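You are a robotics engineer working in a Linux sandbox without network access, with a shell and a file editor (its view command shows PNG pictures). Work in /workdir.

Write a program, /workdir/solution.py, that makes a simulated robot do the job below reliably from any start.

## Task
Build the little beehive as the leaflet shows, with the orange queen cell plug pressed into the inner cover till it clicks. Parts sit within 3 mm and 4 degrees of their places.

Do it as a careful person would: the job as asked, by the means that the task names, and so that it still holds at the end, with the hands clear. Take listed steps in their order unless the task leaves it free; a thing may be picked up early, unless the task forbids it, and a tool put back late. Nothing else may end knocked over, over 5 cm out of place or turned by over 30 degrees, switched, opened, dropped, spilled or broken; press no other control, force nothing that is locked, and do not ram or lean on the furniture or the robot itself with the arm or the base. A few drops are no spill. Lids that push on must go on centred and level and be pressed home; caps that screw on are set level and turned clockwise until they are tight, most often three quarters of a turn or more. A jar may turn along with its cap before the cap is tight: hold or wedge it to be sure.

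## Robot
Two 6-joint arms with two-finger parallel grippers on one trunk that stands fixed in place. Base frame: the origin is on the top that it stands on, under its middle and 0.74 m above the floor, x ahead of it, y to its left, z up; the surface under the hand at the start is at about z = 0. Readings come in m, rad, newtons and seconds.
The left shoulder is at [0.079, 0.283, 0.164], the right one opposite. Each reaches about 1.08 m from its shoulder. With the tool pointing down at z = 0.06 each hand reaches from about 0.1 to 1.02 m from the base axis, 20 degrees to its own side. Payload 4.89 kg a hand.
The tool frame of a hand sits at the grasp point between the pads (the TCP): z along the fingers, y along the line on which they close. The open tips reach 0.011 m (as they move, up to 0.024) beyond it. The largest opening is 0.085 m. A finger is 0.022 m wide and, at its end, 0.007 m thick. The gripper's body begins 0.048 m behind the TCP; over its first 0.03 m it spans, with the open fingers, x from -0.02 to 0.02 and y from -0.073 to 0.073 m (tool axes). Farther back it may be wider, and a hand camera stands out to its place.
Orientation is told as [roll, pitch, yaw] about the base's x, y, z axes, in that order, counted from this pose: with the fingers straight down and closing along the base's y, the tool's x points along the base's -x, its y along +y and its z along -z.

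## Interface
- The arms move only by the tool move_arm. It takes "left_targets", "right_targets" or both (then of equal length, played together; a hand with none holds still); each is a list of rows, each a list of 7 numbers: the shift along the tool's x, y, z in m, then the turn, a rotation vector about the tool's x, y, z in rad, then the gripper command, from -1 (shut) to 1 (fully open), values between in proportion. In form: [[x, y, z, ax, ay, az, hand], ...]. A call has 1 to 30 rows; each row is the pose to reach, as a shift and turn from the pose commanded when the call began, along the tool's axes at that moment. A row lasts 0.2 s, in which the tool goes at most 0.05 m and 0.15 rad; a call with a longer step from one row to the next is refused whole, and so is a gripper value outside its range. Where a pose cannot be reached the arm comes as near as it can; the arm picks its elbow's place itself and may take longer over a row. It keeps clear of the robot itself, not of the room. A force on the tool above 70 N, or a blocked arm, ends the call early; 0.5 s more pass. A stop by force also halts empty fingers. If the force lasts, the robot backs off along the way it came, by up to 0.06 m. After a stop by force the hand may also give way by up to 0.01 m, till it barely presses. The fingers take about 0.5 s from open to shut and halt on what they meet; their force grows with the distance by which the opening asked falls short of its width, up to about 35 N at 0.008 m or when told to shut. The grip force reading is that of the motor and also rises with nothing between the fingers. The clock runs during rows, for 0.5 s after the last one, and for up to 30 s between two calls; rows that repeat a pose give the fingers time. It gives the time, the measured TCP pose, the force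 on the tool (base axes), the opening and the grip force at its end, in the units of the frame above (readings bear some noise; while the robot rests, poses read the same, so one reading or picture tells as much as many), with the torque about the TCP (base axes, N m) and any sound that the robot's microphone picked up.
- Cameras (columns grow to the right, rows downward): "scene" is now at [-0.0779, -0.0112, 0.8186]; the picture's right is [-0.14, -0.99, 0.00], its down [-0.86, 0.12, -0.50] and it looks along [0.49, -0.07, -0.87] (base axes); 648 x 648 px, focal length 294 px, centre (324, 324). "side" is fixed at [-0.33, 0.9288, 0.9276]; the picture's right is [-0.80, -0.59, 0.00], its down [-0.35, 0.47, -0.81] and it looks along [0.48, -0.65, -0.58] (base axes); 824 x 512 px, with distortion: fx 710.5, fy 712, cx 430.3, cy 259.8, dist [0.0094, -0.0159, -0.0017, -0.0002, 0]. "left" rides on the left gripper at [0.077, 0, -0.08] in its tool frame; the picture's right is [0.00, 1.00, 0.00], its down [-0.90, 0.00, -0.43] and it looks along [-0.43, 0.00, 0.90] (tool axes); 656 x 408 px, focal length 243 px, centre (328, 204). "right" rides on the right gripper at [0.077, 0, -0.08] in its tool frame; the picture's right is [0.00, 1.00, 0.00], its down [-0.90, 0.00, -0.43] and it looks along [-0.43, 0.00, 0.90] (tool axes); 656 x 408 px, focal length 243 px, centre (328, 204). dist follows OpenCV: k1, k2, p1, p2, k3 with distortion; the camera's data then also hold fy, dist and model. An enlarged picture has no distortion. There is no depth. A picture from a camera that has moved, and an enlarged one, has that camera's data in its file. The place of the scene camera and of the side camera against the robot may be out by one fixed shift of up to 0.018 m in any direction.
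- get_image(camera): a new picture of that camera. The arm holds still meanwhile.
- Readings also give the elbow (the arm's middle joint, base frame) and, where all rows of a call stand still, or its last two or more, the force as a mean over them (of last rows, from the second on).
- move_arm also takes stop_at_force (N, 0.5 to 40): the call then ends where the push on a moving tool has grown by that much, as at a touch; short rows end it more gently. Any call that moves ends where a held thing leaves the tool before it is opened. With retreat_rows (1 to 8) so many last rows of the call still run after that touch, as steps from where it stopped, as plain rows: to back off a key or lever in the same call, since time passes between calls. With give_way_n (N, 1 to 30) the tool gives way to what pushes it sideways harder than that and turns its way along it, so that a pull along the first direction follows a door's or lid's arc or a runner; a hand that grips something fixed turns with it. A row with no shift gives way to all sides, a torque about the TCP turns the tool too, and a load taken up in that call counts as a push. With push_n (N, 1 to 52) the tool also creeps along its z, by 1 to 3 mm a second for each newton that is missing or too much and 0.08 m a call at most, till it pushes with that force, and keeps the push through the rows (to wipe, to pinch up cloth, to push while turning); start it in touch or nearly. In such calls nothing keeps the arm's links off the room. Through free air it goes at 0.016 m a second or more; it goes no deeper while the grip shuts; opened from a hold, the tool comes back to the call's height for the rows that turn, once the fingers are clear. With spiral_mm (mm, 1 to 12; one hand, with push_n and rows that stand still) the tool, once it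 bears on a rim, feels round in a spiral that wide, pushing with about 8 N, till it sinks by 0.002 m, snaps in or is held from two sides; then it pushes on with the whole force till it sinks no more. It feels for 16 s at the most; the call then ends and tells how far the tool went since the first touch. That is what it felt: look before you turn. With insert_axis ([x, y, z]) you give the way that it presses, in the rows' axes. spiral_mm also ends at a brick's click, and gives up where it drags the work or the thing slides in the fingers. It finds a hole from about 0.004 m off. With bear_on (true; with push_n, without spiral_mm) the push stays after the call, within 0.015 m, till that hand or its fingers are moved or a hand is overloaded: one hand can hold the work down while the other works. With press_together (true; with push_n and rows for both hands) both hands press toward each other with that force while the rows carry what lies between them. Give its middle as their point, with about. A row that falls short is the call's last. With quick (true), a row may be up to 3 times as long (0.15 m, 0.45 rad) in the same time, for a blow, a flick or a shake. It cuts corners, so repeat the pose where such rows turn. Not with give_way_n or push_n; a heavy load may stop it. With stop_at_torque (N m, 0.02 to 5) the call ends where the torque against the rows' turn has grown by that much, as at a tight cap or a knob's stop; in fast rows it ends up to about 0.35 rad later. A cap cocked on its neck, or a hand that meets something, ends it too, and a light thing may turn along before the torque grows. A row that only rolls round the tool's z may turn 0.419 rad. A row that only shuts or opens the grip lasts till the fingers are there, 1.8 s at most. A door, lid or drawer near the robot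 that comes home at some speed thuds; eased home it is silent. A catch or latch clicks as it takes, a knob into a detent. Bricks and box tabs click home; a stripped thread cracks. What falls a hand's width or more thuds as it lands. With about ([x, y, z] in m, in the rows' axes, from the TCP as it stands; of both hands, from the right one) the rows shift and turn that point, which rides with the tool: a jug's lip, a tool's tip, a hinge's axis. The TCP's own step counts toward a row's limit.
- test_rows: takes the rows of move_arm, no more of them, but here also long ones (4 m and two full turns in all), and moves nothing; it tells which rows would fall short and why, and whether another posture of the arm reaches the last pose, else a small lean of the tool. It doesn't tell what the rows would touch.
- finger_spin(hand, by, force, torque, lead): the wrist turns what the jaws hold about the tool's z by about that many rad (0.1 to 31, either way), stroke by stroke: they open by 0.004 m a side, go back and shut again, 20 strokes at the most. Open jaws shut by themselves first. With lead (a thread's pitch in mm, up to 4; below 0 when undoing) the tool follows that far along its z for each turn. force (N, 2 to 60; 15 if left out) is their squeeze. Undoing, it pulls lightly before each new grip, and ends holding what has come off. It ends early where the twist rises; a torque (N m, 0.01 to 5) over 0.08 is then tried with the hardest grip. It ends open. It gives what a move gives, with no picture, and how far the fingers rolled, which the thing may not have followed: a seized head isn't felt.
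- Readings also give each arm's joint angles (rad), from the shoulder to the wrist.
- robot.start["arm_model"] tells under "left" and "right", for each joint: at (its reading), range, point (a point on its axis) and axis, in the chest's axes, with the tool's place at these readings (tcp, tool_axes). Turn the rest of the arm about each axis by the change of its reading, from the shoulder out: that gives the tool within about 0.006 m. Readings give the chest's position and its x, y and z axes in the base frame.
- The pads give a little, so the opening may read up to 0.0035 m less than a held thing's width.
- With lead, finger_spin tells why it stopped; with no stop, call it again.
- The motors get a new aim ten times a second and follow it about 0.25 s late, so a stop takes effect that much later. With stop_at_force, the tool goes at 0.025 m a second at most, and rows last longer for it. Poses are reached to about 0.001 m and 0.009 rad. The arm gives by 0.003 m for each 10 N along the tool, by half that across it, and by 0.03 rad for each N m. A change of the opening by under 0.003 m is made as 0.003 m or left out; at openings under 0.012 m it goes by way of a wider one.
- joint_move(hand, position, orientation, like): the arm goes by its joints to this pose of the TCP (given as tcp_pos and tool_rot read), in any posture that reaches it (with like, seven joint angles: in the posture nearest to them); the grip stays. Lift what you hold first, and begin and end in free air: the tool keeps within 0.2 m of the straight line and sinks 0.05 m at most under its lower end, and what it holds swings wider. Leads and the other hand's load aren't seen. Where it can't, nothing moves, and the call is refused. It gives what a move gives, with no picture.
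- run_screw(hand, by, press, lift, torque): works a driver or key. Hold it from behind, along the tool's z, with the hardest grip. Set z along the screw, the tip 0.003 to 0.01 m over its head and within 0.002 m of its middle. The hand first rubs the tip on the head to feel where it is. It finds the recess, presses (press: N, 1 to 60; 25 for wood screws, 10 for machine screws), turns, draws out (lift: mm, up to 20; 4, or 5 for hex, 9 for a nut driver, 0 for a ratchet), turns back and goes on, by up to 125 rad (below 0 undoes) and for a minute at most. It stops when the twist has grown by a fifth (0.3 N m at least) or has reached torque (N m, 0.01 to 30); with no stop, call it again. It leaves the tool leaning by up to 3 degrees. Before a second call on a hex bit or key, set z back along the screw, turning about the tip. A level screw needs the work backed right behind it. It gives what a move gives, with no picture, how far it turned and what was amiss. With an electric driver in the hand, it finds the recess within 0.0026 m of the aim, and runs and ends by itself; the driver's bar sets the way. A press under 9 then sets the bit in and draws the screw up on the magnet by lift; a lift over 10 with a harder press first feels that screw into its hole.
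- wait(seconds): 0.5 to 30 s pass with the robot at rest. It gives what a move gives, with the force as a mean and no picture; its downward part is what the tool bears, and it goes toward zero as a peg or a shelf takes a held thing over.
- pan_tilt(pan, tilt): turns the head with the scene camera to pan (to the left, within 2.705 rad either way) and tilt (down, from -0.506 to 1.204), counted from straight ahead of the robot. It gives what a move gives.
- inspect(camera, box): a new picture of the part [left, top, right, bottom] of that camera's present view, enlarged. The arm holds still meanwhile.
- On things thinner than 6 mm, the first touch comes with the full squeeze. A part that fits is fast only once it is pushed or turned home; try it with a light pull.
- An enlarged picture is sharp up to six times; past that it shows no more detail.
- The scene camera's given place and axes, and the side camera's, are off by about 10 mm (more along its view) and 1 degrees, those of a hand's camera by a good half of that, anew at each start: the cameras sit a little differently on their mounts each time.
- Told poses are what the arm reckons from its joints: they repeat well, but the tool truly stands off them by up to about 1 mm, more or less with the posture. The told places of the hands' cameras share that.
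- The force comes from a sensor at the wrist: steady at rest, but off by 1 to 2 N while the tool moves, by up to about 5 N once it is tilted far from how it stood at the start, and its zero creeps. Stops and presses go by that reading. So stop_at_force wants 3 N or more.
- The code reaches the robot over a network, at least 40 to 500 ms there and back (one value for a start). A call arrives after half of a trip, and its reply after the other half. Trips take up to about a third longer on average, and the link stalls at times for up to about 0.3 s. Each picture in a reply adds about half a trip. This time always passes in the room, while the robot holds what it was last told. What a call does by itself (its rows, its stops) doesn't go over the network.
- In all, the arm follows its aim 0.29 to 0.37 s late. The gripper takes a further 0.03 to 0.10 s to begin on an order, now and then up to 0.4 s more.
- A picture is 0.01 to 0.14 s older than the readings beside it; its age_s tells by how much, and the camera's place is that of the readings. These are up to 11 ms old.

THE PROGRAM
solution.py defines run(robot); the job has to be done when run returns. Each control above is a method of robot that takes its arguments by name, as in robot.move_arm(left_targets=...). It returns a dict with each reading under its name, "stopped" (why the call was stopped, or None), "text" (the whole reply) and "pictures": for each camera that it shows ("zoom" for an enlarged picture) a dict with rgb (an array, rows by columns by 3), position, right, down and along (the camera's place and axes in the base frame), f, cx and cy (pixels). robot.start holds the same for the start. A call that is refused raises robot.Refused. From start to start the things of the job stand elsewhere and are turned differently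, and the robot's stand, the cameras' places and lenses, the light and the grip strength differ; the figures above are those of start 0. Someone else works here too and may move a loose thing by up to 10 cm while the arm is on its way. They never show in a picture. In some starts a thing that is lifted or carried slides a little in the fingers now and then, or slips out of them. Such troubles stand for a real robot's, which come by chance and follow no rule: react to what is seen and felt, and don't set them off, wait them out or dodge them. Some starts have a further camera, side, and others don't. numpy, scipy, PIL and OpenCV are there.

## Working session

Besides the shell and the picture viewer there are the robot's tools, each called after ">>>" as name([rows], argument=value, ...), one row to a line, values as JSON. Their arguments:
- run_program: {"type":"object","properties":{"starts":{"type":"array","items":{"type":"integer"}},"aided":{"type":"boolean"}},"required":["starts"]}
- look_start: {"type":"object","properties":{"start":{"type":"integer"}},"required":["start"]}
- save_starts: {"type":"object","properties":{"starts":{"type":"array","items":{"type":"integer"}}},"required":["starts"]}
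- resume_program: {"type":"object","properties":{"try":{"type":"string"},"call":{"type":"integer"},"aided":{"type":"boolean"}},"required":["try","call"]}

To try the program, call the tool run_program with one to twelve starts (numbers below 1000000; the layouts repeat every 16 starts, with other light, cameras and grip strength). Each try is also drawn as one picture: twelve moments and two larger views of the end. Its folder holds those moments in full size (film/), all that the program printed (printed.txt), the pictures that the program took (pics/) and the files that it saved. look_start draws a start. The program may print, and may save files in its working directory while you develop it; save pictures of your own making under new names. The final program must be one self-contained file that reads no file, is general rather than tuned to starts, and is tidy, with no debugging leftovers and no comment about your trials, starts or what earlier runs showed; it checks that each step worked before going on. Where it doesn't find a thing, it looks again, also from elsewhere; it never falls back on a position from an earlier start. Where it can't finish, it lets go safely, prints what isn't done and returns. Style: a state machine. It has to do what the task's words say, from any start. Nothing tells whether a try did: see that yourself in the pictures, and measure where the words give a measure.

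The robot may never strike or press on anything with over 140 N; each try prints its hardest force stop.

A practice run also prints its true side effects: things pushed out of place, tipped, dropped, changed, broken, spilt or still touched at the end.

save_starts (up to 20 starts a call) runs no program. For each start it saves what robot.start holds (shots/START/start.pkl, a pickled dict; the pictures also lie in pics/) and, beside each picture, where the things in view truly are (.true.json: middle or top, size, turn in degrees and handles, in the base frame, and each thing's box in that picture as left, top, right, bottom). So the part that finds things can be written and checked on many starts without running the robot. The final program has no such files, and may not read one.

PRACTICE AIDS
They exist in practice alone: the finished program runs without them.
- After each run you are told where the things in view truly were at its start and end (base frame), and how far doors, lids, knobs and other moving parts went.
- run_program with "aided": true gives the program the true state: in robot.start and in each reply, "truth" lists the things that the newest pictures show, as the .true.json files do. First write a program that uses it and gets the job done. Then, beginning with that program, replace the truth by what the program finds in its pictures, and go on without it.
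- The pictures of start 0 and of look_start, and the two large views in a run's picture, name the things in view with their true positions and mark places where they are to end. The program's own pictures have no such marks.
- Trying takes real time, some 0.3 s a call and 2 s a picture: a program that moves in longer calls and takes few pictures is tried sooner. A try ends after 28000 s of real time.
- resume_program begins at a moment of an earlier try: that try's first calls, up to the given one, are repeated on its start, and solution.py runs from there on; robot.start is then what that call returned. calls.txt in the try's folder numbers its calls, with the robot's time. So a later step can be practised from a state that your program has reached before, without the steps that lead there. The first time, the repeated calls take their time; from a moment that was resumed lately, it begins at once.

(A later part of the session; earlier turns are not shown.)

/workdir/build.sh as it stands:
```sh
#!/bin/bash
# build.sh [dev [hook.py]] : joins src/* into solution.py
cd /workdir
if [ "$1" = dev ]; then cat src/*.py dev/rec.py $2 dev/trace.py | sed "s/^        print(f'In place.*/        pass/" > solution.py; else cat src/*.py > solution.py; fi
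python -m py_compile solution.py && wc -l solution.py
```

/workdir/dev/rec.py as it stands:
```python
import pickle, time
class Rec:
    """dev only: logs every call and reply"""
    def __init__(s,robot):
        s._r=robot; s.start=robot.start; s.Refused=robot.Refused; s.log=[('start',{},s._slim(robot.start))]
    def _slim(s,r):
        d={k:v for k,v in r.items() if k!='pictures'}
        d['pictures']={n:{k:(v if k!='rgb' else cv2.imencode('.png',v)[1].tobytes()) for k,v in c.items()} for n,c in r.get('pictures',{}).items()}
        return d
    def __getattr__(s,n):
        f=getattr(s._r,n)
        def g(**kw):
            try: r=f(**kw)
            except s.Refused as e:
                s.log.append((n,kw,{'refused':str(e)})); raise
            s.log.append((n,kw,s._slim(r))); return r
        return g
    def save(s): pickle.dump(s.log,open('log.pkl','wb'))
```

```bash
cd /workdir; cat src/65* src/70*
```

```text
# ---------------------------------------------------------------- keeping track of where things are

TABLE_CORNERS = np.array(list(itertools.product((0.0, 0.75), (-0.65, 0.65), (0.0, 0.2))))
RACKS = {'board rack': ('vent board', 'side board', 'side board', 'entrance board'), 'frame rack': ('frame',) * 3}
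SEARCH_ORDER = ('leaflet', 'roof', 'feeder', 'side board', 'entrance board', 'vent board', 'cover', 'frame', 'plug')


def convincing(agreement):
    return agreement.edges > 0.55 and agreement.colours > 0.3 and agreement.shown > 0.25


def rolled_level(plug):
    """The same pose of a plug, rolled about its own axis till its y axis is level."""
    return plug @ turn(z=math.atan2(plug[2, 1], plug[2, 0]))


class Surveyor:
    """Finds the hive and the loose things, and measures them again when asked."""

    def __init__(self, eyes, arms, room, random):
        self.eyes, self.arms, self.room, self.random = eyes, arms, room, random
        self.hive = None

    def get_bearings(self):
        """Finds the hive and uses it to learn how the cameras sit; gives the views that this took."""
        self.room.level = 0.15
        self.room.least_pan = {hand: min(arm.joints[0], REST[0]) - 0.005 for hand, arm in self.arms.items()}
        self._find_hive()
        y = self.hive.middle[1]
        self.room.side_walls = (min(y - 0.66, -0.5), max(y + 0.66, 0.5))
        views = []
        for arm in self.arms.values():
            views += self._calibrate_hand(arm, np.array([0.03, 0.03, 0.03, 0.03, 0.03, 0.05]) * LEVEL / (30 if views else 1))
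        self.arms['left'].settle()
        if not calibrate(self.eyes.scene, [self.eyes.take(self.eyes.scene, self.hive.corners)], self.hive, np.full(6, 1e-5), self.random):
            raise Setback('the scene camera does not show the hive where the hands saw it')
        return views

    def _find_hive(self):
        for arm in self.arms.values():
            arm.rest()
        self.arms['left'].settle()
        views = [self.eyes.take(self.eyes.scene, TABLE_CORNERS)]
        leaflet = find('leaflet', views, [], self.random)[0]
        self.room.things = [leaflet] if leaflet else []
        for arm in [None, *self.arms.values()] * 2:
            if arm and self.eyes.go_and_see(arm, np.array([[0.3, 0, 0.05], [0.5, 0, 0.05]]), likeness(views), (0.4, 0.5)):
                arm.settle()
                views.append(self.eyes.take(arm.camera))
            self.hive, agreement = find('floor', views[-1:], self.room.things, self.random)
            if self.hive and agreement.edges > 0.45 and agreement.colours > 0.3:
                self.room.things.append(self.hive)
                return
        raise Setback('the hive floor is not to be seen')

    def _calibrate_hand(self, arm, spread):
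        views = []
        for wanted in (5, 7, 9):
            for _ in range(wanted - len(views)):
                if self.eyes.go_and_see(arm, samples(self.hive), likeness(views), (0.29, 0.36)):
                    arm.settle()
                    views.append(self.eyes.take(arm.camera))
            if calibrate(arm.camera, views[-6:], self.hive, spread, self.random) >= 4:
                arm.rest()
                return views
        raise Setback(f'the pictures of the {arm.hand} hand do not agree on the hive')

    def survey(self, kinds, views=()):
        """Accounts for the hive and for loose things of these kinds, looking again wherever one is in doubt."""
        wanted, views = collections.Counter([*kinds, 'leaflet']), list(views)
        for arm in self.arms.values():
            arm.rest()
        self.arms['left'].settle()
        middle = self.hive.middle[1]
        for side in (1, -1):
            region = np.array(list(itertools.product((0.02, 0.62), (middle - side * 0.1, middle + side * 0.5), (0, 0.12))))
            views.append(self.eyes.take(self.eyes.scene, region))
        for arm in self.arms.values():
            views += self._look_at(np.array([0.27, middle + SIDES[arm.hand] * 0.25, 0.04]), 0.18, views, arm)
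        self.locate_hive(views)
        for _ in range(6):
            doubts = self._take_stock(wanted, views)
            if not doubts:
                break
            for spot, radius in doubts[:2]:
                views += self._look_at(spot, radius, views)
        self._add_racks()
        self.room.level, self.room.least_pan = 0.0, dict.fromkeys(SIDES, JOINT_LOW[0])

    def _look_at(self, spot, radius, earlier, arm=None):
        """New views of a ball, from a place where no camera has been yet."""
        points = spot + radius * self.random.uniform(-1, 1, (60, 3)) * (1, 1, 0.3)
        points[:, 2] = np.maximum(points[:, 2], 0.005)
        arms = sorted(self.arms.values(), key=lambda arm: -SIDES[arm.hand] * spot[1] + self.random.normal() * 0.08)
        for arm in [arm] if arm else arms:
            if not arm.load and self.eyes.go_and_see(arm, points, likeness(earlier), (0.22 + radius / 2, 0.32 + radius / 2)):
                arm.settle()
                return [self.eyes.take(arm.camera, points, 0.06)]
        return []

    def _loose(self):
        loads = [arm.load for arm in self.arms.values()]
        return [thing for thing in self.room.all_but(self.hive, *loads) if thing.kind not in RACKS]

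    def _take_stock(self, wanted, views):
        """Checks the known things and searches for the missing ones; gives balls in which to look for those still missing."""
        rejected = self._weed(views)
        for fallen in (False, True):
            for kind in SEARCH_ORDER:
                for _ in range(wanted[kind] - sum(thing.kind == kind for thing in self.room.things)):
                    thing, agreement = find(kind, views, self.room.things, self.random, fallen and kind != 'leaflet')
                    if thing and agreement.score > 0:
                        self.room.things.append(thing)
            rejected = self._weed(views)
            missing = wanted - collections.Counter(thing.kind for thing in self.room.things)
            if not missing:
                return []
        return [(thing.middle, thing.shape.radius + 0.03) for thing in rejected[:1]] + [(self._least_seen_spot(views), 0.15)]

    def _weed(self, views):
        """Fits the loose things to the views, and takes those out of the room that the views do not bear out."""
        rejected = []
        for thing in self._loose():
            others = self.room.all_but(thing)
            near = [view for view in views if view.shows(samples(thing)).mean() > 0.2]
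            adjust([(thing, near, *freedom(thing.kind, 0.005))], (0.003, 0.002), others)
            if not convincing(Agreement(thing, near, others)):
                self.room.things.remove(thing)
                rejected.append(thing)
        return rejected

    def _least_seen_spot(self, views):
        spots = self.random.uniform((0.0, -0.5, 0.01), (0.68, 0.5, 0.01), (600, 3)) + (0, self.hive.middle[1], 0)
        spots = spots[self.room.gaps(np.c_[spots, np.zeros(len(spots))]) > 0.005]
        sharpness = sum((view.shows(spots) & self.room.unhidden(view.where[:3, 3], spots))
                        * view.focal / np.linalg.norm(spots - view.where[:3, 3], axis=1) for view in views)
        return spots[np.argmin(sharpness)]

    def _add_racks(self):
        """The racks have the table's colour, so they are placed by the parts that stand in them."""
        for rack, kinds in RACKS.items():
            standing = [thing for thing in self._loose() if thing.kind in kinds and thing.where[2, 2] > 0.95 and thing.where[2, 3] < 0.015]
            feet = np.array([thing.where[:2, 3] for thing in standing])
            if len(standing) == len(kinds) and np.ptp(feet, axis=0).max() < 0.16 and all(thing.kind != rack for thing in self.room.things):
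                self.room.things.append(Thing(rack, shift(*feet.mean(axis=0)) @ turn(z=yaw_of(standing[0].where))))

    def locate_hive(self, views):
        """Measures the hive anew, searching round its last place if it is no longer there."""
        others = self.room.all_but(self.hive)
        views = [view for view in views if view.shows(samples(self.hive)).mean() > 0.15]
        fit, agreement = best_fit(self.hive, [self.hive.where], views, others, *freedom('floor', 0.003))
        for reach in (0.012, 0.05):
            if agreement.edges < 0.65:
                fit, agreement = refind(fit, views, others, *freedom('floor', reach), self.random)
        if not convincing(agreement):
            raise Setback('the hive is not where it was')
        self.hive.where = fit.where

    def measure(self, thing, views, pivot, spread):
        """Measures a thing anew, within about twice the spreads of its last pose."""
        fit, agreement = refind(thing, views, self.room.all_but(thing), pivot, spread, self.random)
        if not convincing(agreement):
            raise Setback(f'the {thing.kind} is not where it was')
        thing.where = fit.where

    def measure_hold(self, arm, views):
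        """Measures how far a load has slid and swung between the pads."""
        round_grip = arm.load.kind in ('cover', 'plug')
        spread = np.array([0.008, 0.0007, 0.008, 0.012, 0.1, 0.06 if round_grip else 0.012])
        self.measure(arm.load, views, inverse(arm.hold) @ shift(z=0.012), spread)
        arm.hold = inverse(arm.tool) @ arm.load.where


# ---------------------------------------------------------------- grips, and choosing among them

Grip = collections.namedtuple('Grip', 'tool width opening release flaw')
Plan = collections.namedtuple('Plan', 'cost arm thing grip')
X, Y = np.eye(3)[:2]
LEANS = (0, -15, 15, -30, 30, -45, 45, -60, 60)
APPROACH, HOVER, HANDOVER = 0.07, 0.172, 3.0
PLUG_PROUD = 0.01


def pinches(rims, inward, across, width, depth, play=10, release=7, leans=LEANS, flaw=0.0):
    """Grips that close along `across` and reach inward from points on a part's rim; the first point is the best.

    Sizes are in mm and leans in degrees. Each finger stands off by `play` on its way in and by `release` on its way out.
    """
    axes = pose(rotation=np.c_[np.cross(across, inward), across, inward])
    grips = []
    for rim, lean, flip in itertools.product(np.array(rims, float), leans, (0, math.pi)):
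        reach = (depth / 2 - 11 * abs(math.sin(lean * DEG))) / math.cos(lean * DEG) * MM - tip_of(width * MM)
        tool = shift(*(rim + inward * depth / 2) * MM) @ axes @ turn(y=lean * DEG) @ shift(z=reach) @ turn(z=flip)
        grips.append(Grip(tool, width * MM, (width + 2 * play) * MM, (width + 2 * release) * MM,
                          flaw + np.linalg.norm(rim - rims[0]) / 45 + abs(lean) / 45))
    return grips


def board_grips(kind):
    half = SHAPES[kind].high[0] / MM
    along, few = [x for x in (0, -20, 20, -40, 40, -80, 80) if abs(x) < half], (0, -35, 35)
    grips = pinches([(x, 0, BOARD_HEIGHT) for x in along], -UP, Y, 8, 36)
    grips += pinches([(x, 0, BOARD_HEIGHT) for x in along], -UP, Y, 8, 20, play=4, leans=few, flaw=1.5)
    grips += pinches([(x, 0, 0) for x in (0, -40, 40)], UP, Y, 8, 24, leans=few, flaw=1)
    for side in (-1, 1):
        grips += pinches([(side * half, 0, z) for z in (60, 25, 90)], -side * X, Y, 8, 22, leans=few, flaw=1)
        if kind != 'side board':
            grips += pinches([(x, 4 * side, 114) for x in (0, -40, 40)], -side * Y, X, 16, 7, 4, 4, (0,), flaw=2)
    return grips


def hanging_grips(kind):
    """Grips for the parts that hang by a top bar."""
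    frame, few = kind == 'frame', (0, -35, 35)
    grips = []
    for depth, flaw in ((30, 0), (24, 0.2)) if frame else ((20, 0),):
        grips += pinches([(0, y, FRAME_HEIGHT) for y in (0, -20, 20, -40, 40)], -UP, X, 22, depth, 6, 3, flaw=flaw)
    width = 16 if frame else 30
    grips += pinches([(0, y, 0) for y in (0, -35, 35)], UP, X, width, 22, leans=few, flaw=1)
    for side in (-1, 1):
        grips += pinches([(0, side * 59, z) for z in (50, 22)], -side * Y, X, width, 22, leans=few, flaw=1)
        if frame:
            grips += pinches([(11 * side, y, 94) for y in (0, -30, 30)], -side * X, UP, 12, 7.5, 6, 6, (0, -12, 12), flaw=2)
            grips += pinches([(8 * side, y, 4) for y in (0, -30, 30)], -side * X, UP, 8, 5, 6, 6, (0,), flaw=3)
        else:
            grips += pinches([(15 * side, y, 39) for y in (0, -25, 25)], -side * X, UP, 78, 11, 1.5, 1.5, (0,), flaw=2)
        grips += [grip for end in (-1, 1) for grip in pinches([(11 * side, 71 * end, 94)], -side * X, UP, 12, 19, 6, 6, (0,), flaw=3)]
    return grips


def cover_grips():
    grips = []
    for angle in np.arange(12) * math.pi / 12:
        across = math.cos(angle) * X + math.sin(angle) * Y
        grips += pinches([(0, 0, KNOB_TOP)], -UP, across, 22, 14, leans=(0, -15, 15, -30, 30))
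    for side in (-1, 1):
        grips += pinches([(x, 79 * side, 9) for x in (0, -50, 50)], -side * Y, UP, 6, 15, leans=(0, -30, 30), flaw=1)
        grips += pinches([(109 * side, y, 9) for y in (0, -40, 40)], -side * X, UP, 6, 22, leans=(0, -30, 30), flaw=2)
    return grips


def roof_grips():
    grips = pinches([(x, 0, HANDLE_TOP) for x in (0, -12, 12)], -UP, Y, 18, 19, leans=LEANS[:7])
    grips += pinches([(0, 0, HANDLE_TOP)], -UP, X, 70, 19, 7, 7, LEANS[:5], flaw=1)
    for side in (-1, 1):
        grips += pinches([(x, 86 * side, 0) for x in (0, -50, 50)], UP, Y, 6, 30, leans=(0, -30, 30), flaw=1)
        grips += pinches([(116 * side, y, 0) for y in (0, -40, 40)], UP, X, 6, 30, leans=(0, -30, 30), flaw=1.5)
    return grips


def plug_grips():
    """Pinches across the head, and across the stem for a plug that has to change hands."""
    grips = []
    for height, width, slants, flaw in ((37, 22, (45, 30, 60, 15, 0, 75, 90), 0), (14, 9.5, (90, 120, 150, 180), 2)):
        for roll, slant, flip in itertools.product(np.arange(8) * math.pi / 4, slants, (0, math.pi)):
            tool = (shift(z=height * MM) @ turn(z=roll) @ turn(y=math.pi - slant * DEG)
                    @ shift(z=5.5 * MM - tip_of(width * MM)) @ turn(z=flip))
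            grips.append(Grip(tool, width * MM, (width + 18) * MM, (width + 12) * MM, flaw + abs(slant - slants[0]) / 60))
    return grips


GRIPS = {**{kind: board_grips(kind) for kind in ('vent board', 'side board', 'entrance board')},
         'frame': hanging_grips('frame'), 'feeder': hanging_grips('feeder'),
         'cover': cover_grips(), 'roof': roof_grips(), 'plug': plug_grips()}


def way_in(tool):
    return np.array([tool @ shift(z=-APPROACH * share) for share in (1, 0.5, 0.2, 0)])


def way_down(kind, seat, held_at):
    """Tool poses from the hover down to where a part is let go, and on along the hand's way out."""
    tool = shift(z=PLUG_PROUD * (kind == 'plug')) @ seat @ held_at
    drop = HOVER - seat[2, 3] - PLUG_PROUD * (kind == 'plug')
    return np.array([shift(z=drop * share) @ tool for share in (1, 0.5, 0.15)] + list(way_in(tool)[::-1]))


class Planner:
    """Chooses hands, grips and handovers. It avoids tool poses at which something has gone wrong."""

    def __init__(self, room, random):
        self.room, self.random, self.mishaps = room, random, []

    def tightness(self, arm, tools, opening, load=None, skip=(), other=None):
        """A cost for leading a hand through some poses: the less room, the higher."""
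        joints = joints_for(arm.hand, tools)
        if not (np.isfinite(joints).all() and np.abs(joints - joints[0]).max() < 1.2):
            return math.inf
        upper, rest, hand, arms = self.room.slack(arm.hand, joints, opening, load, skip, other).min(axis=0)
        if min(upper, rest, hand + 0.004, arms - 0.003) < 0:
            return math.inf
        if other is None and SIDES[arm.hand] * tools[0][1, 3] < 0 and not self._can_make_way(arm.other, whole_arm(arm.hand, joints[[0, -1]], opening)):
            return math.inf
        leeway = np.minimum(joints - JOINT_LOW, JOINT_HIGH - joints).min()
        repeats = sum(min(1.0, 0.08 / (3 * distance + angle / 4 + 1e-3)) for culprit, mishap in self.mishaps if culprit is arm
                      for distance, angle in [apart(mishap, tools[-1])])
        return (np.interp(hand, (-0.004, 0, 0.001, 0.003), (6, 1, 0.2, 0)) + np.interp(min(upper, rest), (0, 0.015), (0.5, 0))
                + np.interp(leeway, (0, 0.12), (0.5, 0)) + repeats)

    def _can_make_way(self, arm, balls):
        postures = np.concatenate(solid_balls(arm.hand, SPARE_POSTURES, WIDEST), axis=1)
        return any((self.room.slack(arm.hand, joints, WIDEST)[0, :3] > (0, 0.005, 0.035)).all()
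                   for joints in SPARE_POSTURES[gap_between(postures, balls) > 0.04])

    def picking(self, arm, thing, grip):
        tool = thing.where @ grip.tool
        if arm.other.load is thing:
            giver = whole_arm(arm.other.hand, arm.other.joints, arm.other.grip.release)
            return self.tightness(arm, way_in(tool), grip.opening, other=giver)
        cost = self.tightness(arm, way_in(tool), grip.opening)
        if cost < math.inf:
            cost += self.tightness(arm, [shift(z=rise) @ tool for rise in (0.025, 0.05)], grip.width, skip=[thing])
        return cost

    def placing(self, arm, thing, grip, seats):
        """The cost of seating a thing that is held by a grip, and the best of the seats."""
        joints = joints_for(arm.hand, seats @ grip.tool)
        options = [(0.3 * np.linalg.norm((row - REST)[3:] * JOINT_LEVER[3:]), seat) for row, seat in zip(joints, seats) if np.isfinite(row).all()]
        return cheapest(options, lambda seat: self.tightness(arm, way_down(thing.kind, seat, grip.tool), grip.release, skip=[thing])) or (math.inf, None)

    def burden(self, thing):
        """A cost for a thing that lies under another."""
        lifted = np.array([surface_balls(thing.shape, shift(z=rise) @ thing.where) for rise in (0.008, 0.016, 0.028, 0.04)])
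        racks = [other for other in self.room.things if other.kind in RACKS]
        return np.interp(self.room.gaps(lifted, [thing] + racks).min(), (-0.003, -0.001), (8, 0))

    def takers(self, kind, grip):
        """The grips by which the other hand could take a thing that one hand holds by this grip."""
        def solid(opening):
            return np.vstack([hand_balls(round(opening / MM))[::2], rod((0, 0, -0.15), (0, 0, -0.25), 0.06)])

        giver = balls_at(grip.tool[None], solid(grip.release))[0]
        return [taker for taker in GRIPS[kind]
                if gap_between(balls_at(way_in(taker.tool)[::3], solid(taker.opening)), giver).min() > 0.006]

    def onward(self, thing, seats):
        """A function that tells what it costs to get a thing from a hand's grip to its seat, through other hands if need be."""
        known = {}

        def direct(arm, grip):
            if (arm, id(grip)) not in known:
                known[arm, id(grip)] = self.placing(arm, thing, grip, seats)[0]
            return known[arm, id(grip)]

        def cost(arm, grip, handovers=True):
            if direct(arm, grip) < math.inf or not handovers:
                return direct(arm, grip)
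            after = cheapest([(taker.flaw, taker) for taker in self.takers(thing.kind, grip)], functools.partial(direct, arm.other))
            return HANDOVER + min(after[0] if after else math.inf, HANDOVER + 2)

        return cost

    def pick(self, things, arms, seats, preference):
        """The best way to take one of some things that are alike; None if no hand can take any."""
        onward, options = self.onward(things[0], seats), []
        for thing in things:
            grips, base = GRIPS[thing.kind], self.burden(thing) + preference(thing)
            for arm in arms:
                joints = joints_for(arm.hand, thing.where @ np.array([grip.tool for grip in grips]))
                effort = 0.3 * np.linalg.norm((joints - REST) * JOINT_LEVER, axis=1) + 7 * max(0, -SIDES[arm.hand] * thing.middle[1])
                options += [(base + grip.flaw + cost, arm, thing, grip) for grip, cost in zip(grips, effort) if np.isfinite(cost)]
        for handovers in (False, True):
            def surcharge(arm, thing, grip):
                cost = self.picking(arm, thing, grip)
                return cost + onward(arm, grip, handovers) if cost < math.inf else cost

            choice = cheapest(options, surcharge)
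            if choice and (handovers or choice[0] - preference(choice[2]) < 2 * HANDOVER):
                return Plan(*choice)
        return None

    def meeting(self, giver, seats):
        """Joints at which a hand can offer its load to the other; None if there are none."""
        thing, taker, count = giver.load, giver.other, 6000
        places = self.random.uniform((0.28, -0.2, 0.3), (0.52, 0.2, 0.48), (count, 3))
        poses = from_twist(np.c_[places, Rotation.random(count, self.random).as_rotvec()]) @ shift(*-thing.shape.middle)
        offers = joints_for(giver.hand, poses @ giver.grip.tool)
        poses, offers = poses[np.isfinite(offers[:, 0])], offers[np.isfinite(offers[:, 0])]
        lever = (poses[:, :3, :3] @ (thing.shape.middle - apply(giver.grip.tool, (0, 0, 0.015))))
        strain = 8 * np.linalg.norm(lever[:, :2], axis=1) + 4 * np.maximum(0, lever[:, 2]) + np.linalg.norm((offers - REST) * JOINT_LEVER, axis=1)
        onward = self.onward(thing, seats)

        @functools.cache
        def offering(k):
            spare = self.room.slack(giver.hand, offers[k], giver.width, giver.load_balls, [thing])[0]
            return whole_arm(giver.hand, offers[k], giver.grip.release) if (spare >= (0, 0.01, 0.04, 0.04)).all() else None

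        def surcharge(grip, choices):
            efforts = strain + np.linalg.norm((joints_for(taker.hand, poses @ grip.tool) - REST) * JOINT_LEVER, axis=1)
            for k in np.argsort(efforts)[:min(12, np.isfinite(efforts).sum())]:
                if offering(k) is not None and self.tightness(taker, way_in(poses[k] @ grip.tool), grip.opening, skip=[thing], other=offering(k)) < 0.4:
                    choices.append(offers[k])
                    return 0.5 * efforts[k] + onward(taker, grip)
            return math.inf

        choice = cheapest([(grip.flaw, grip, []) for grip in self.takers(thing.kind, giver.grip)], surcharge)
        return choice[2][0] if choice else None
```

```bash
cd /workdir; cat src/80*; cat dev/lib.py
```

```text
# ---------------------------------------------------------------- the job, as a state machine

MOST_SETBACKS, MOST_STATES_PER_STEP = 7, 90


class Job:
    """Each state is a method that gives the next state. A setback leads to `recover`."""

    def __init__(self, robot):
        self.robot, self.random, self.room = robot, np.random.default_rng(0), Room()
        readings = dict(robot.start)
        self.arms = {hand: Arm(robot, hand, readings, self.room, self.random) for hand in SIDES}
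        for hand, arm in self.arms.items():
            arm.other = self.arms[OTHER[hand]]
        self.eyes = Eyes(robot, self.arms, self.room, self.random)
        self.surveyor = Surveyor(self.eyes, self.arms, self.room, self.random)
        self.planner = Planner(self.room, self.random)
        self.done, self.setbacks, self.states, self.jams = 0, 0, 0, 0
        self.plan = self.seat = self.picked_at = None
        self.oriented = self.clicked = False

    def run(self):
        state = self.get_bearings
        while state:
            self.states += 1
            try:
                state = state()
            except (Setback, self.robot.Refused) as setback:
                print(f'Setback: {setback}')
                self.setbacks += 1
                state = self.recover
            if state and (self.setbacks > MOST_SETBACKS or self.states > MOST_STATES_PER_STEP):
                state = self.give_up()

    @property
    def step(self):
        return STEPS[self.done]

    @property
    def hive(self):
        return self.surveyor.hive

    @property
    def seats(self):
        return self.hive.where @ self.step.variants

    @property
    def holder(self):
        return next((arm for arm in self.arms.values() if arm.load), None)

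    # ---- states

    def get_bearings(self):
        views = self.surveyor.get_bearings()
        self.oriented = True
        self.surveyor.survey([step.kind for step in STEPS], views)
        return self.choose

    def choose(self):
        """Ticks off a part that sits in its place, or decides how to take the next one."""
        if self.done == len(STEPS):
            return self.finish
        things = [thing for thing in self.room.things if thing.kind == self.step.kind]
        for thing in things:
            aside, above, angle = self._misfit(thing)
            if thing.kind == 'plug' and aside < 0.008 and above < 0.022 and angle < 20 * DEG and not (self.clicked and above < 0.002 or above < 0.0007):
                self.plan = Plan(0, None, thing, None)
                return self.press
            if math.hypot(aside, above) < 0.0027 and angle < 3.5 * DEG:
                return self._tick_off(thing)
        if not things:
            raise Setback(f'the {self.step.name} is not to be seen')
        if self.step.kind == 'plug':
            things[0].where = rolled_level(things[0].where)
        self.plan = self.planner.pick(things, self.arms.values(), self.seats, lambda thing: -20 * self._on_hive(thing))
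        if self.plan is None:
            raise Setback(f'no hand can take the {self.step.name} as it lies')
        return self.reach

    def reach(self):
        """Brings the open hand before the part and makes sure that the part is still there."""
        _, arm, thing, grip = self.plan
        way = way_in(thing.where @ grip.tool)
        if not arm.other.load:
            self._post_watcher(arm, thing, grip, self.planner.placing(arm, thing, grip, self.seats)[1], way)
        self._go(arm, way[0], grip.opening)
        before = thing.at(thing.where)
        views = self.eyes.views_of(samples(thing), 0.035)
        if arm.other.load:
            self.surveyor.measure_hold(arm.other, views)
        else:
            self.surveyor.measure(thing, views, *freedom(thing.kind, 0.006))
        if thing.kind == 'plug' and not arm.other.load:
            thing.where = rolled_level(thing.where)
        if np.linalg.norm(thing.corners - before.corners, axis=1).max() > 0.008 or self.planner.picking(arm, thing, grip) > self.plan.cost + 21:
            return self.take_over if arm.other.load else self.choose
        return self.grasp

    def grasp(self):
        _, arm, thing, grip = self.plan
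        way = way_in(thing.where @ grip.tool)
        arm.line(way[0])
        arm.line(way[1], 0.012)
        if arm.line(way[-1], 0.004, stop_at_force=TOUCH):
            if apart(arm.tool, way[-1])[0] > 0.004:
                self._back_out(arm, way[-1], f'the fingers met something on their way to the {self.step.name}')
            arm.line(arm.tool @ shift(z=-0.001))
        held_at = grip.tool @ shift(z=(inverse(way[-1]) @ arm.tool)[2, 3])
        arm.set_opening(0)
        if not -0.0045 < arm.width - grip.width < 0.003:
            arm.set_opening(max(grip.opening, min(WIDEST, arm.width + 0.008)))
            self._back_out(arm, way[-1], f'the fingers did not close on the {self.step.name}')
        arm.load, arm.hold, arm.grip = thing, inverse(held_at), grip._replace(tool=held_at)
        if arm.other.load:
            self._let_go(arm.other)
            return self.carry
        self.picked_at = thing.where
        return self.lift

    def lift(self):
        """Lifts the part straight up, over the tops of the others if the arm has the room."""
        arm = self.holder
        tools = np.array([shift(z=rise) @ arm.tool for rise in np.arange(0.01, max(0.03, HOVER - arm.load.bottom), 0.01)])
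        joints = joints_for(arm.hand, tools)
        possible = np.isfinite(joints[:, 0])
        possible[possible] = (self.room.slack(arm.hand, joints[possible], arm.width, None, [arm.load], arm.other.balls) > (0, 0, 0, 0.01)).all(axis=1)
        possible[:4] = True
        tools = tools[:np.argmin([*possible, False])]
        arm.follow([*tools[:3], *tools[3:][::-2][::-1]])
        return self.carry

    def carry(self):
        """Takes the part over its place, with the other hand's camera watching."""
        arm = self.holder
        self.seat = self.planner.placing(arm, arm.load, arm.grip, self.seats)[1]
        if self.seat is None:
            return self.offer
        self._post_watcher(arm, arm.load, arm.grip, self.seat)
        self._go(arm, way_down(arm.load.kind, self.seat, arm.grip.tool)[0])
        return self.align

    def offer(self):
        """Holds the part out to the other hand, since this grip cannot seat it."""
        arm = self.holder
        joints = self.planner.meeting(arm, self.seats)
        if joints is None:
            raise Setback(f'the {self.step.name} cannot change hands')
        arm.other.rest()
        self._go(arm, links(arm.hand, joints)[-1][0])
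        self.eyes.go_and_see(arm.other, samples(arm.load), askance(arm.load.middle, arm.tool[:3, 1]))
        self.surveyor.measure_hold(arm, self.eyes.views_of(samples(arm.load), 0.05))
        return self.take_over

    def take_over(self):
        arm = self.holder
        self.plan = self.planner.pick([arm.load], [arm.other], self.seats, lambda thing: 0)
        return self.reach if self.plan else self.offer

    def align(self):
        """Measures the part against the hive and corrects, till little is left to correct."""
        arm = self.holder
        self._measure_load(arm)
        self.seat = min(self.seats, key=lambda seat: apart(seat, arm.load.where)[1])
        way = way_down(arm.load.kind, self.seat, arm.grip.tool)
        if self.planner.tightness(arm, way, arm.grip.release, skip=[arm.load]) == math.inf:
            return self.carry
        distance, angle = apart(arm.tool, way[0])
        arm.line(way[0], 0.02)
        return self.align if distance > 0.02 or angle > 7 * DEG else self.lower

    def lower(self):
        """Lowers the part by feel; one that stops short is lifted and aligned again."""
        arm, plug = self.holder, self.step.kind == 'plug'
        goal = way_down(arm.load.kind, self.seat, arm.grip.tool)[3]
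        if self.jams:
            goal = shift(*self.random.normal(size=2) * 0.0004 * min(self.jams, 3)) @ goal
        heights = [arm.tool[2, 3] - goal[2, 3]]
        while heights[-1] > (0.001 if plug else -0.006):
            bottom = heights[-1] + self.seat[2, 3]
            heights.append(heights[-1] - (0.0025 if 0.125 < bottom < 0.15 or heights[-1] < 0.03 else 0.005))
        arm.follow([shift(z=height) @ goal for height in heights[1:]], stop_at_force=TOUCH + 2 * min(self.jams, 3))
        if arm.tool[2, 3] - goal[2, 3] > (0.008 if plug else 0.003):
            self._measure_load(arm)
            if self._misfit(arm.load)[1] > (PLUG_PROUD + 0.008 if plug else 0.003):
                self.jams += 1
                arm.line(shift(z=HOVER - arm.load.bottom) @ arm.tool, 0.01)
                return self.align
        return self.release

    def release(self):
        arm = self.holder
        self.plan = Plan(0, arm, arm.load, arm.grip)
        self._let_go(arm)
        return self.check

    def press(self):
        """Presses the plug home with the tips of the shut fingers."""
        plug, options = self.plan.thing, []
        flush = self.hive.where @ self.step.seat @ shift(z=PLUG_TOP * MM)
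        for arm, yaw, lean in itertools.product(self.arms.values(), np.arange(12) * math.pi / 6, (0, 10, 20)):
            tool = flush @ turn(z=yaw) @ turn(y=lean * DEG) @ FINGERS_DOWN @ shift(z=-tip_of(0))
            joints = joints_for(arm.hand, tool)[0]
            if np.isfinite(joints).all():
                options.append((lean / 5 + np.linalg.norm((joints - arm.joints) * JOINT_LEVER), arm, tool))
        choice = cheapest(options, lambda arm, tool: self.planner.tightness(arm, [shift(z=0.05) @ tool, tool], 0, skip=[plug]))
        if choice is None:
            raise Setback('no hand can press the plug')
        _, arm, tool = choice
        self._go(arm, shift(z=0.05) @ tool, 0)
        arm.line(shift(z=self._misfit(plug)[1] + 0.008) @ tool, 0.01)
        for force in (12, 24, 36):
            arm.line(shift(z=-0.014) @ tool, 0.002, stop_at_force=force)
            self.clicked = self.clicked or arm.heard_click
            arm.line(shift(z=0.006) @ arm.tool)
            if self.clicked:
                break
        arm.line(shift(z=0.07) @ tool)
        arm.set_opening(WIDEST)
        return self.check

    def check(self):
        """Measures the part that has just been let go."""
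        thing = self.plan.thing
        views = self.eyes.views_of(samples(thing, self.hive))
        self.surveyor.locate_hive(views)
        self.surveyor.measure(thing, views, *freedom(thing.kind, 0.006))
        return self.choose

    def recover(self):
        """Looks at everything again and goes on from what is found."""
        if not self.oriented:
            return self.get_bearings
        if self.done == len(STEPS):
            return self.finish
        self.surveyor.survey([step.kind for step in STEPS[self.done:]])
        return self.carry if self.holder else self.choose

    def finish(self):
        if not all([arm.rest() for arm in self.arms.values()]):
            raise Setback('the hands cannot get clear')
        print('The hive is built.')

    def give_up(self):
        """Puts down what is held, takes the hands clear and tells what is left."""
        for action in (self._put_back, *(arm.rest for arm in self.arms.values())):
            try:
                action()
            except (Setback, self.robot.Refused) as setback:
                print(f'Setback: {setback}')
        print('Not done:', ', '.join(step.name for step in STEPS[self.done:]) or 'taking the hands clear')

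    # ---- helpers of the states

    def _misfit(self, thing):
        """How far a thing is beside and above the present step's place, and how far it is turned from it."""
        seat = min(self.seats, key=lambda seat: apart(seat, thing.where)[1])
        offset = thing.middle - apply(seat, thing.shape.middle)
        angle = math.acos(min(1.0, thing.where[2, 2])) if thing.kind == 'plug' else apart(seat, thing.where)[1]
        return math.hypot(*offset[:2]), offset[2], angle

    def _on_hive(self, thing):
        return self.hive.shape.box.depth(apply(inverse(self.hive.where), thing.middle * (1, 1, 0) + (0, 0, 0.05))) < 0

    def _tick_off(self, thing):
        print(f'In place: {self.step.name}')
        self.room.things.remove(thing)
        self.done += 1
        self.hive.shape = hive_shape(STEPS[:self.done])
        self.setbacks = self.states = self.jams = 0
        self.planner.mishaps.clear()
        return self.choose

    def _go(self, arm, tool, opening=None):
        """Travels to a tool pose; the other arm makes way if need be."""
        joints = joints_for(arm.hand, tool)[0]
        if np.isfinite(joints).all():
            if self.room.slack(arm.hand, joints, WIDEST, other=arm.other.balls)[0, 3] < 0.02 and not arm.other.load:
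                self.eyes.go_and_see(arm.other, samples(self.hive), likeness([]), clear_of=whole_arm(arm.hand, joints, WIDEST))
            if arm.travel(joints, opening) or not arm.other.load and arm.other.rest() and arm.travel(joints, opening):
                return
        self.planner.mishaps += [(arm, tool)] * 3
        raise Setback(f'the {arm.hand} arm finds no way')

    def _post_watcher(self, arm, thing, grip, seat, way=()):
        """Takes the other hand out of this one's way, to where it sees the part over the hive from the side."""
        down = way_down(thing.kind, seat, grip.tool)[::3] if seat is not None else []
        joints = joints_for(arm.hand, [*down, *way[::3]])
        clear_of = whole_arm(arm.hand, joints[np.isfinite(joints[:, 0])], grip.opening)
        if seat is None:
            self.eyes.go_and_see(arm.other, samples(thing), likeness([]), clear_of=clear_of)
            return
        hovering = thing.at(down[0] @ inverse(grip.tool))
        self.eyes.go_and_see(arm.other, samples(hovering, self.hive), askance(hovering.middle, down[0][:3, 1]), (0.3, 0.42),
                             np.vstack([clear_of, surface_balls(thing.shape, hovering.where)]), whole_arm(arm.hand, joints[0], grip.width))

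    def _measure_load(self, arm):
        views = self.eyes.views_of(samples(arm.load, self.hive))
        self.surveyor.measure_hold(arm, views)
        self.surveyor.locate_hive(views)
        arm.grip = arm.grip._replace(tool=inverse(arm.hold))

    def _back_out(self, arm, tool, reason):
        self.planner.mishaps.append((arm, tool))
        arm.line(tool @ shift(z=-APPROACH), 0.012)
        raise Setback(reason)

    def _let_go(self, arm):
        arm.load = None
        arm.set_opening(arm.grip.release)
        arm.line(arm.tool @ shift(z=-APPROACH), 0.012)

    def _put_back(self):
        arm = self.holder
        if arm:
            joints = joints_for(arm.hand, shift(z=0.06) @ self.picked_at @ arm.grip.tool)[0]
            if np.isfinite(joints).all():
                arm.travel(joints)
            arm.line(shift(z=-arm.load.bottom - 0.005) @ arm.tool, 0.004, stop_at_force=TOUCH)
            self._let_go(arm)


def run(robot):
    Job(robot).run()
# dev: load final modules + helpers to read logs
import pickle,glob,sys,time,os
_upto=globals().get('UPTO','99')
for _f in sorted(glob.glob('/workdir/src/*.py')):
    if os.path.basename(_f)[:2]<=_upto: exec(compile(open(_f).read(),_f,'exec'))
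np.set_printoptions(precision=2,suppress=True,linewidth=200)
if 'Thing' not in globals():
    class Thing:
        def __init__(s,kind,where): s.kind=kind; s.shape=SHAPES.get(kind); s.where=where
def pic(c):
    c=dict(c); c['rgb']=cv2.imdecode(np.frombuffer(c['rgb'],np.uint8),1); return c
def tool_of(r,h): return pose(r[h+'_tcp_pos'],Rotation.from_euler('xyz',r[h+'_tool_rot']).as_matrix())@FINGERS_DOWN
def body_of(r): return np.vstack([b[0] for h in SIDES for b in body_balls(h,np.delete(r[h+'_joint angles'],2),r[h+'_width'])]+[MAST])
def log_views(path,cams):
    L=pickle.load(open(path+'/log.pkl','rb')); last={}; out={}
    for i,(n,kw,r) in enumerate(L):
        if 'left_tcp_pos' in r: last=r
        if n in('get_image','inspect') and 'pictures' in r:
            out[i]=(lambda c=list(r['pictures'].values())[0],cam=kw['camera'],last=last: View(cams[cam],pic(c),body_of(last)),kw['camera'],last,r)
    return L,out
def draw(v,things,sc=1,col=(0,255,0)):
    im=cv2.resize(v.rgb,None,fx=sc,fy=sc,interpolation=cv2.INTER_CUBIC).copy()
    for t in things:
        e=Edges(v,t.shape,t.where,[o for o in things if o is not t],0.002,2000)
        for u in (e.pixels+0.5)*sc-0.5: cv2.circle(im,(int(round(u[0]*16)),int(round(u[1]*16))),8,col,-1,cv2.LINE_AA,4)
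    return im[:,:,::-1]
def mosaic(ims,n,path='/workdir/tmp/a.png',sc=1):
    H=max(i.shape[0] for i in ims);W=max(i.shape[1] for i in ims); m=np.zeros((H*((len(ims)+n-1)//n),W*n,3),np.uint8)
    for k,i in enumerate(ims): m[k//n*H:k//n*H+i.shape[0],k%n*W:k%n*W+i.shape[1]]=i
    cv2.imwrite(path,cv2.resize(m,None,fx=sc,fy=sc,interpolation=cv2.INTER_AREA))
def six(T): return twist(T)*[1e3,1e3,1e3,1/DEG,1/DEG,1/DEG]
def shot_truth(s):
    import json
    T={}
    for f in glob.glob(f'/workdir/shots/{s}/pics/*.true.json'):
        j=json.load(open(f))
        for t in (j['things'] if isinstance(j,dict) else j): T[(t['name'],tuple(t['centre']))]=t
    return list(T.values())
KINDS={'hive floor':'floor','blue side board':'side board','yellow entrance board':'entrance board','white vent board':'vent board','wax frame':'frame','fondant feeder':'feeder','inner cover':'cover','hive roof':'roof','queen cell plug':'plug','beehive leaflet':'leaflet'}
def true_things(T,maxtilt=2):
    out=[]
    for t in T:
        k=KINDS.get(t['name'])
        if k is None: continue
        if k=='plug': continue
        if t['tilt']>maxtilt: continue
        m=SHAPES[k].middle*[0,1,1] if k!='leaflet' else np.array([0,0,.1325])
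        out.append(Thing(k,shift(*t['centre'])@turn(z=t['yaw']*DEG)@shift(*-m)))
    return out
def against_truth(t,T):
    """errors (mm of middle, deg of yaw or tilt) against the nearest true thing of that kind"""
    C=[x for x in T if KINDS.get(x['name'])==t.kind]
    if not C: return None
    m=t.middle if t.kind!='leaflet' else apply(t.where,[0,0,.1325])
    if t.kind=='plug': m=apply(t.where,[0,0,.021])
    x=min(C,key=lambda x:np.linalg.norm(np.array(x['centre'])-m)); e=(m-x['centre'])/MM
    tilt=math.acos(np.clip(t.where[2,2],-1,1))/DEG; per=360 if t.kind in('floor','cover') else 90 if t.kind=='cell block' else 180
    dy=(yaw_of(t.where)/DEG-x['yaw']+per/2)%per-per/2 if x['tilt']<20 else 0
    return np.r_[e,dy,tilt-x['tilt']]
```

```bash
cd /workdir; ./build.sh dev
```

```text
2084 solution.py
```

>>> run_program(starts=[3,10,4], aided=true)

```text
start 3: the program ran to its end; ended at 689 s after 373 calls; force stops 0; side effects: none; picture: runs/011_start3/film.png
truly, at the start (base frame, m): hive floor middle [0.425, -0.006, 0.068], turned -90.0 degrees; blue side board middle [0.175, 0.299, 0.069], turned -108.0 degrees; blue side board middle [0.216, 0.286, 0.069], turned -108.0 degrees; yellow entrance board middle [0.258, 0.272, 0.069], turned -108.0 degrees; white vent board middle [0.3, 0.258, 0.069], turned -108.0 degrees; wax frame middle [0.239, -0.201, 0.058], turned -110.0 degrees; wax frame middle [0.223, -0.245, 0.058], turned -110.0 degrees; wax frame middle [0.207, -0.288, 0.058], turned -110.0 degrees; fondant feeder middle [0.401, -0.334, 0.05], turned 20.0 degrees; inner cover middle [0.464, 0.293, 0.014], turned 73.0 degrees; hive roof middle [0.586, -0.287, 0.034], turned -89.0 degrees; queen cell plug middle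 [0.251, 0.038, 0.008], turned -68.0 degrees; beehive leaflet middle [0.702, 0.285, 0.133], turned -89.0 degrees; board rack middle [0.237, 0.279, 0.013], turned -108.0 degrees; hand brush middle [0.74, -0.42, 0.039], turned -82.0 degrees; frame rack middle [0.223, -0.245, 0.011], turned -110.0 degrees
truly, at the end (base frame, m): hive floor middle [0.425, -0.006, 0.068], turned -90.0 degrees; blue side board middle [0.44, -0.102, 0.075], turned 0.0 degrees; blue side board middle [0.44, 0.091, 0.075], turned 0.0 degrees; yellow entrance board middle [0.373, -0.006, 0.075], turned 90.0 degrees; white vent board middle [0.507, -0.006, 0.075], turned 90.0 degrees; wax frame middle [0.441, 0.054, 0.076], turned -91.0 degrees; wax frame middle [0.442, 0.015, 0.076], turned -90.0 degrees; wax frame middle [0.439, -0.026, 0.076], turned 90.0 degrees; fondant feeder middle [0.44, -0.066, 0.076], turned 90.0 degrees; inner cover middle [0.441, -0.007, 0.144], turned -90.0 degrees; hive roof middle [0.441, -0.006, 0.154], turned 89.0 degrees; queen cell plug middle [0.441, 0.033, 0.133], turned 37.0 degrees
The hive is built.
calls 373 cpu 75

start 10: the program ran to its end; ended at 810 s after 492 calls; force stops 0; side effects: none; picture: runs/011_start10/film.png
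truly, at the start (base frame, m): hive floor middle [0.403, -0.132, 0.068], turned 173.0 degrees; blue side board middle [0.122, 0.094, 0.069], turned -58.0 degrees; blue side board middle [0.16, 0.117, 0.069], turned -58.0 degrees; yellow entrance board middle [0.197, 0.14, 0.069], turned -58.0 degrees; white vent board middle [0.235, 0.163, 0.069], turned -58.0 degrees; wax frame middle [0.336, -0.323, 0.058], turned -92.0 degrees; wax frame middle [0.335, -0.369, 0.058], turned -92.0 degrees; wax frame middle [0.334, -0.415, 0.058], turned -92.0 degrees; fondant feeder middle [0.333, -0.533, 0.05], turned -42.0 degrees; inner cover middle [0.44, 0.238, 0.014], turned -122.0 degrees; hive roof middle [0.54, -0.424, 0.034], turned 87.0 degrees; queen cell plug middle [0.192, -0.192, 0.008], turned -26.0 degrees; beehive leaflet middle [0.717, 0.199, 0.133], turned -92.0 degrees; frame rack middle [0.335, -0.369, 0.011], turned -92.0 degrees; hand brush middle [0.74, -0.52, 0.039], turned -82.0 degrees
truly, at the end (base frame, m): hive floor middle [0.403, -0.132, 0.068], turned 173.0 degrees; blue side board middle [0.304, -0.135, 0.075], turned -97.0 degrees; blue side board middle [0.497, -0.159, 0.075], turned -97.0 degrees; yellow entrance board middle [0.409, -0.081, 0.075], turned -7.0 degrees; white vent board middle [0.393, -0.214, 0.075], turned -7.0 degrees; wax frame middle [0.461, -0.156, 0.076], turned -7.0 degrees; wax frame middle [0.421, -0.15, 0.076], turned -7.0 degrees; wax frame middle [0.382, -0.144, 0.076], turned -7.0 degrees; fondant feeder middle [0.342, -0.141, 0.076], turned 173.0 degrees; inner cover middle [0.4, -0.147, 0.144], turned -7.0 degrees; hive roof middle [0.54, -0.424, 0.034], turned 87.0 degrees; queen cell plug middle [0.438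, -0.153, 0.163], turned 178.0 degrees
Setback: the plug is not where it was
Setback: the plug is not where it was
Setback: the plug is not where it was
Setback: the plug is not where it was
Setback: the plug is not where it was
Setback: the plug is not where it was
Setback: the plug is not where it was
Setback: the plug is not where it was
Not done: queen cell plug, roof
calls 492 cpu 87

start 4: the program ran to its end; ended at 656 s after 401 calls; force stops 0; side effects: none; picture: runs/011_start4/film.png
truly, at the start (base frame, m): hive floor middle [0.406, 0.01, 0.068], turned -85.0 degrees; blue side board middle [0.148, 0.231, 0.069], turned -75.0 degrees; blue side board middle [0.19, 0.243, 0.069], turned -75.0 degrees; yellow entrance board middle [0.226, 0.253, 0.069], turned -75.0 degrees; white vent board middle [0.267, 0.265, 0.069], turned -75.0 degrees; wax frame middle [0.311, -0.166, 0.058], turned -113.0 degrees; wax frame middle [0.294, -0.209, 0.058], turned -113.0 degrees; wax frame middle [0.276, -0.251, 0.058], turned -113.0 degrees; fondant feeder middle [0.285, -0.445, 0.05], turned -167.0 degrees; inner cover middle [0.412, 0.324, 0.014], turned -82.0 degrees; hive roof middle [0.569, -0.273, 0.034], turned -101.0 degrees; queen cell plug middle [0.189, 0.083, 0.008], turned -149.0 degrees; board rack middle [0.204, 0.246, 0.013], turned -75.0 degrees; hand brush middle [0.74, -0.42, 0.039], turned -82.0 degrees; cell block middle [0.226, -0.03, 0.017], turned -90.0 degrees; beehive leaflet middle [0.71, 0.346, 0.133], turned -94.0 degrees
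truly, at the end (base frame, m): hive floor middle [0.406, 0.01, 0.068], turned -85.0 degrees; blue side board middle [0.412, 0.107, 0.075], turned 5.0 degrees; blue side board middle [0.43, -0.086, 0.075], turned 5.0 degrees; yellow entrance board middle [0.354, 0.005, 0.075], turned -85.0 degrees; white vent board middle [0.487, 0.017, 0.075], turned -85.0 degrees; wax frame middle [0.424, -0.008, 0.076], turned -85.0 degrees; wax frame middle [0.417, 0.072, 0.076], turned -85.0 degrees; wax frame middle [0.42, 0.032, 0.076], turned -85.0 degrees; fondant feeder middle [0.428, -0.048, 0.076], turned -85.0 degrees; inner cover middle [0.422, 0.011, 0.144], turned -85.0 degrees; hive roof middle [0.569, -0.273, 0.034], turned -101.0 degrees; queen cell plug middle [0.189, 0.082, 0.008], turned -141.0 degrees
Setback: the plug is not where it was
Setback: the plug is not where it was
Setback: the plug is not where it was
Setback: the plug is not where it was
Setback: the plug is not where it was
Setback: the plug is not where it was
Setback: the plug is not where it was
Setback: the plug is not where it was
Not done: queen cell plug, roof
calls 401 cpu 69
```

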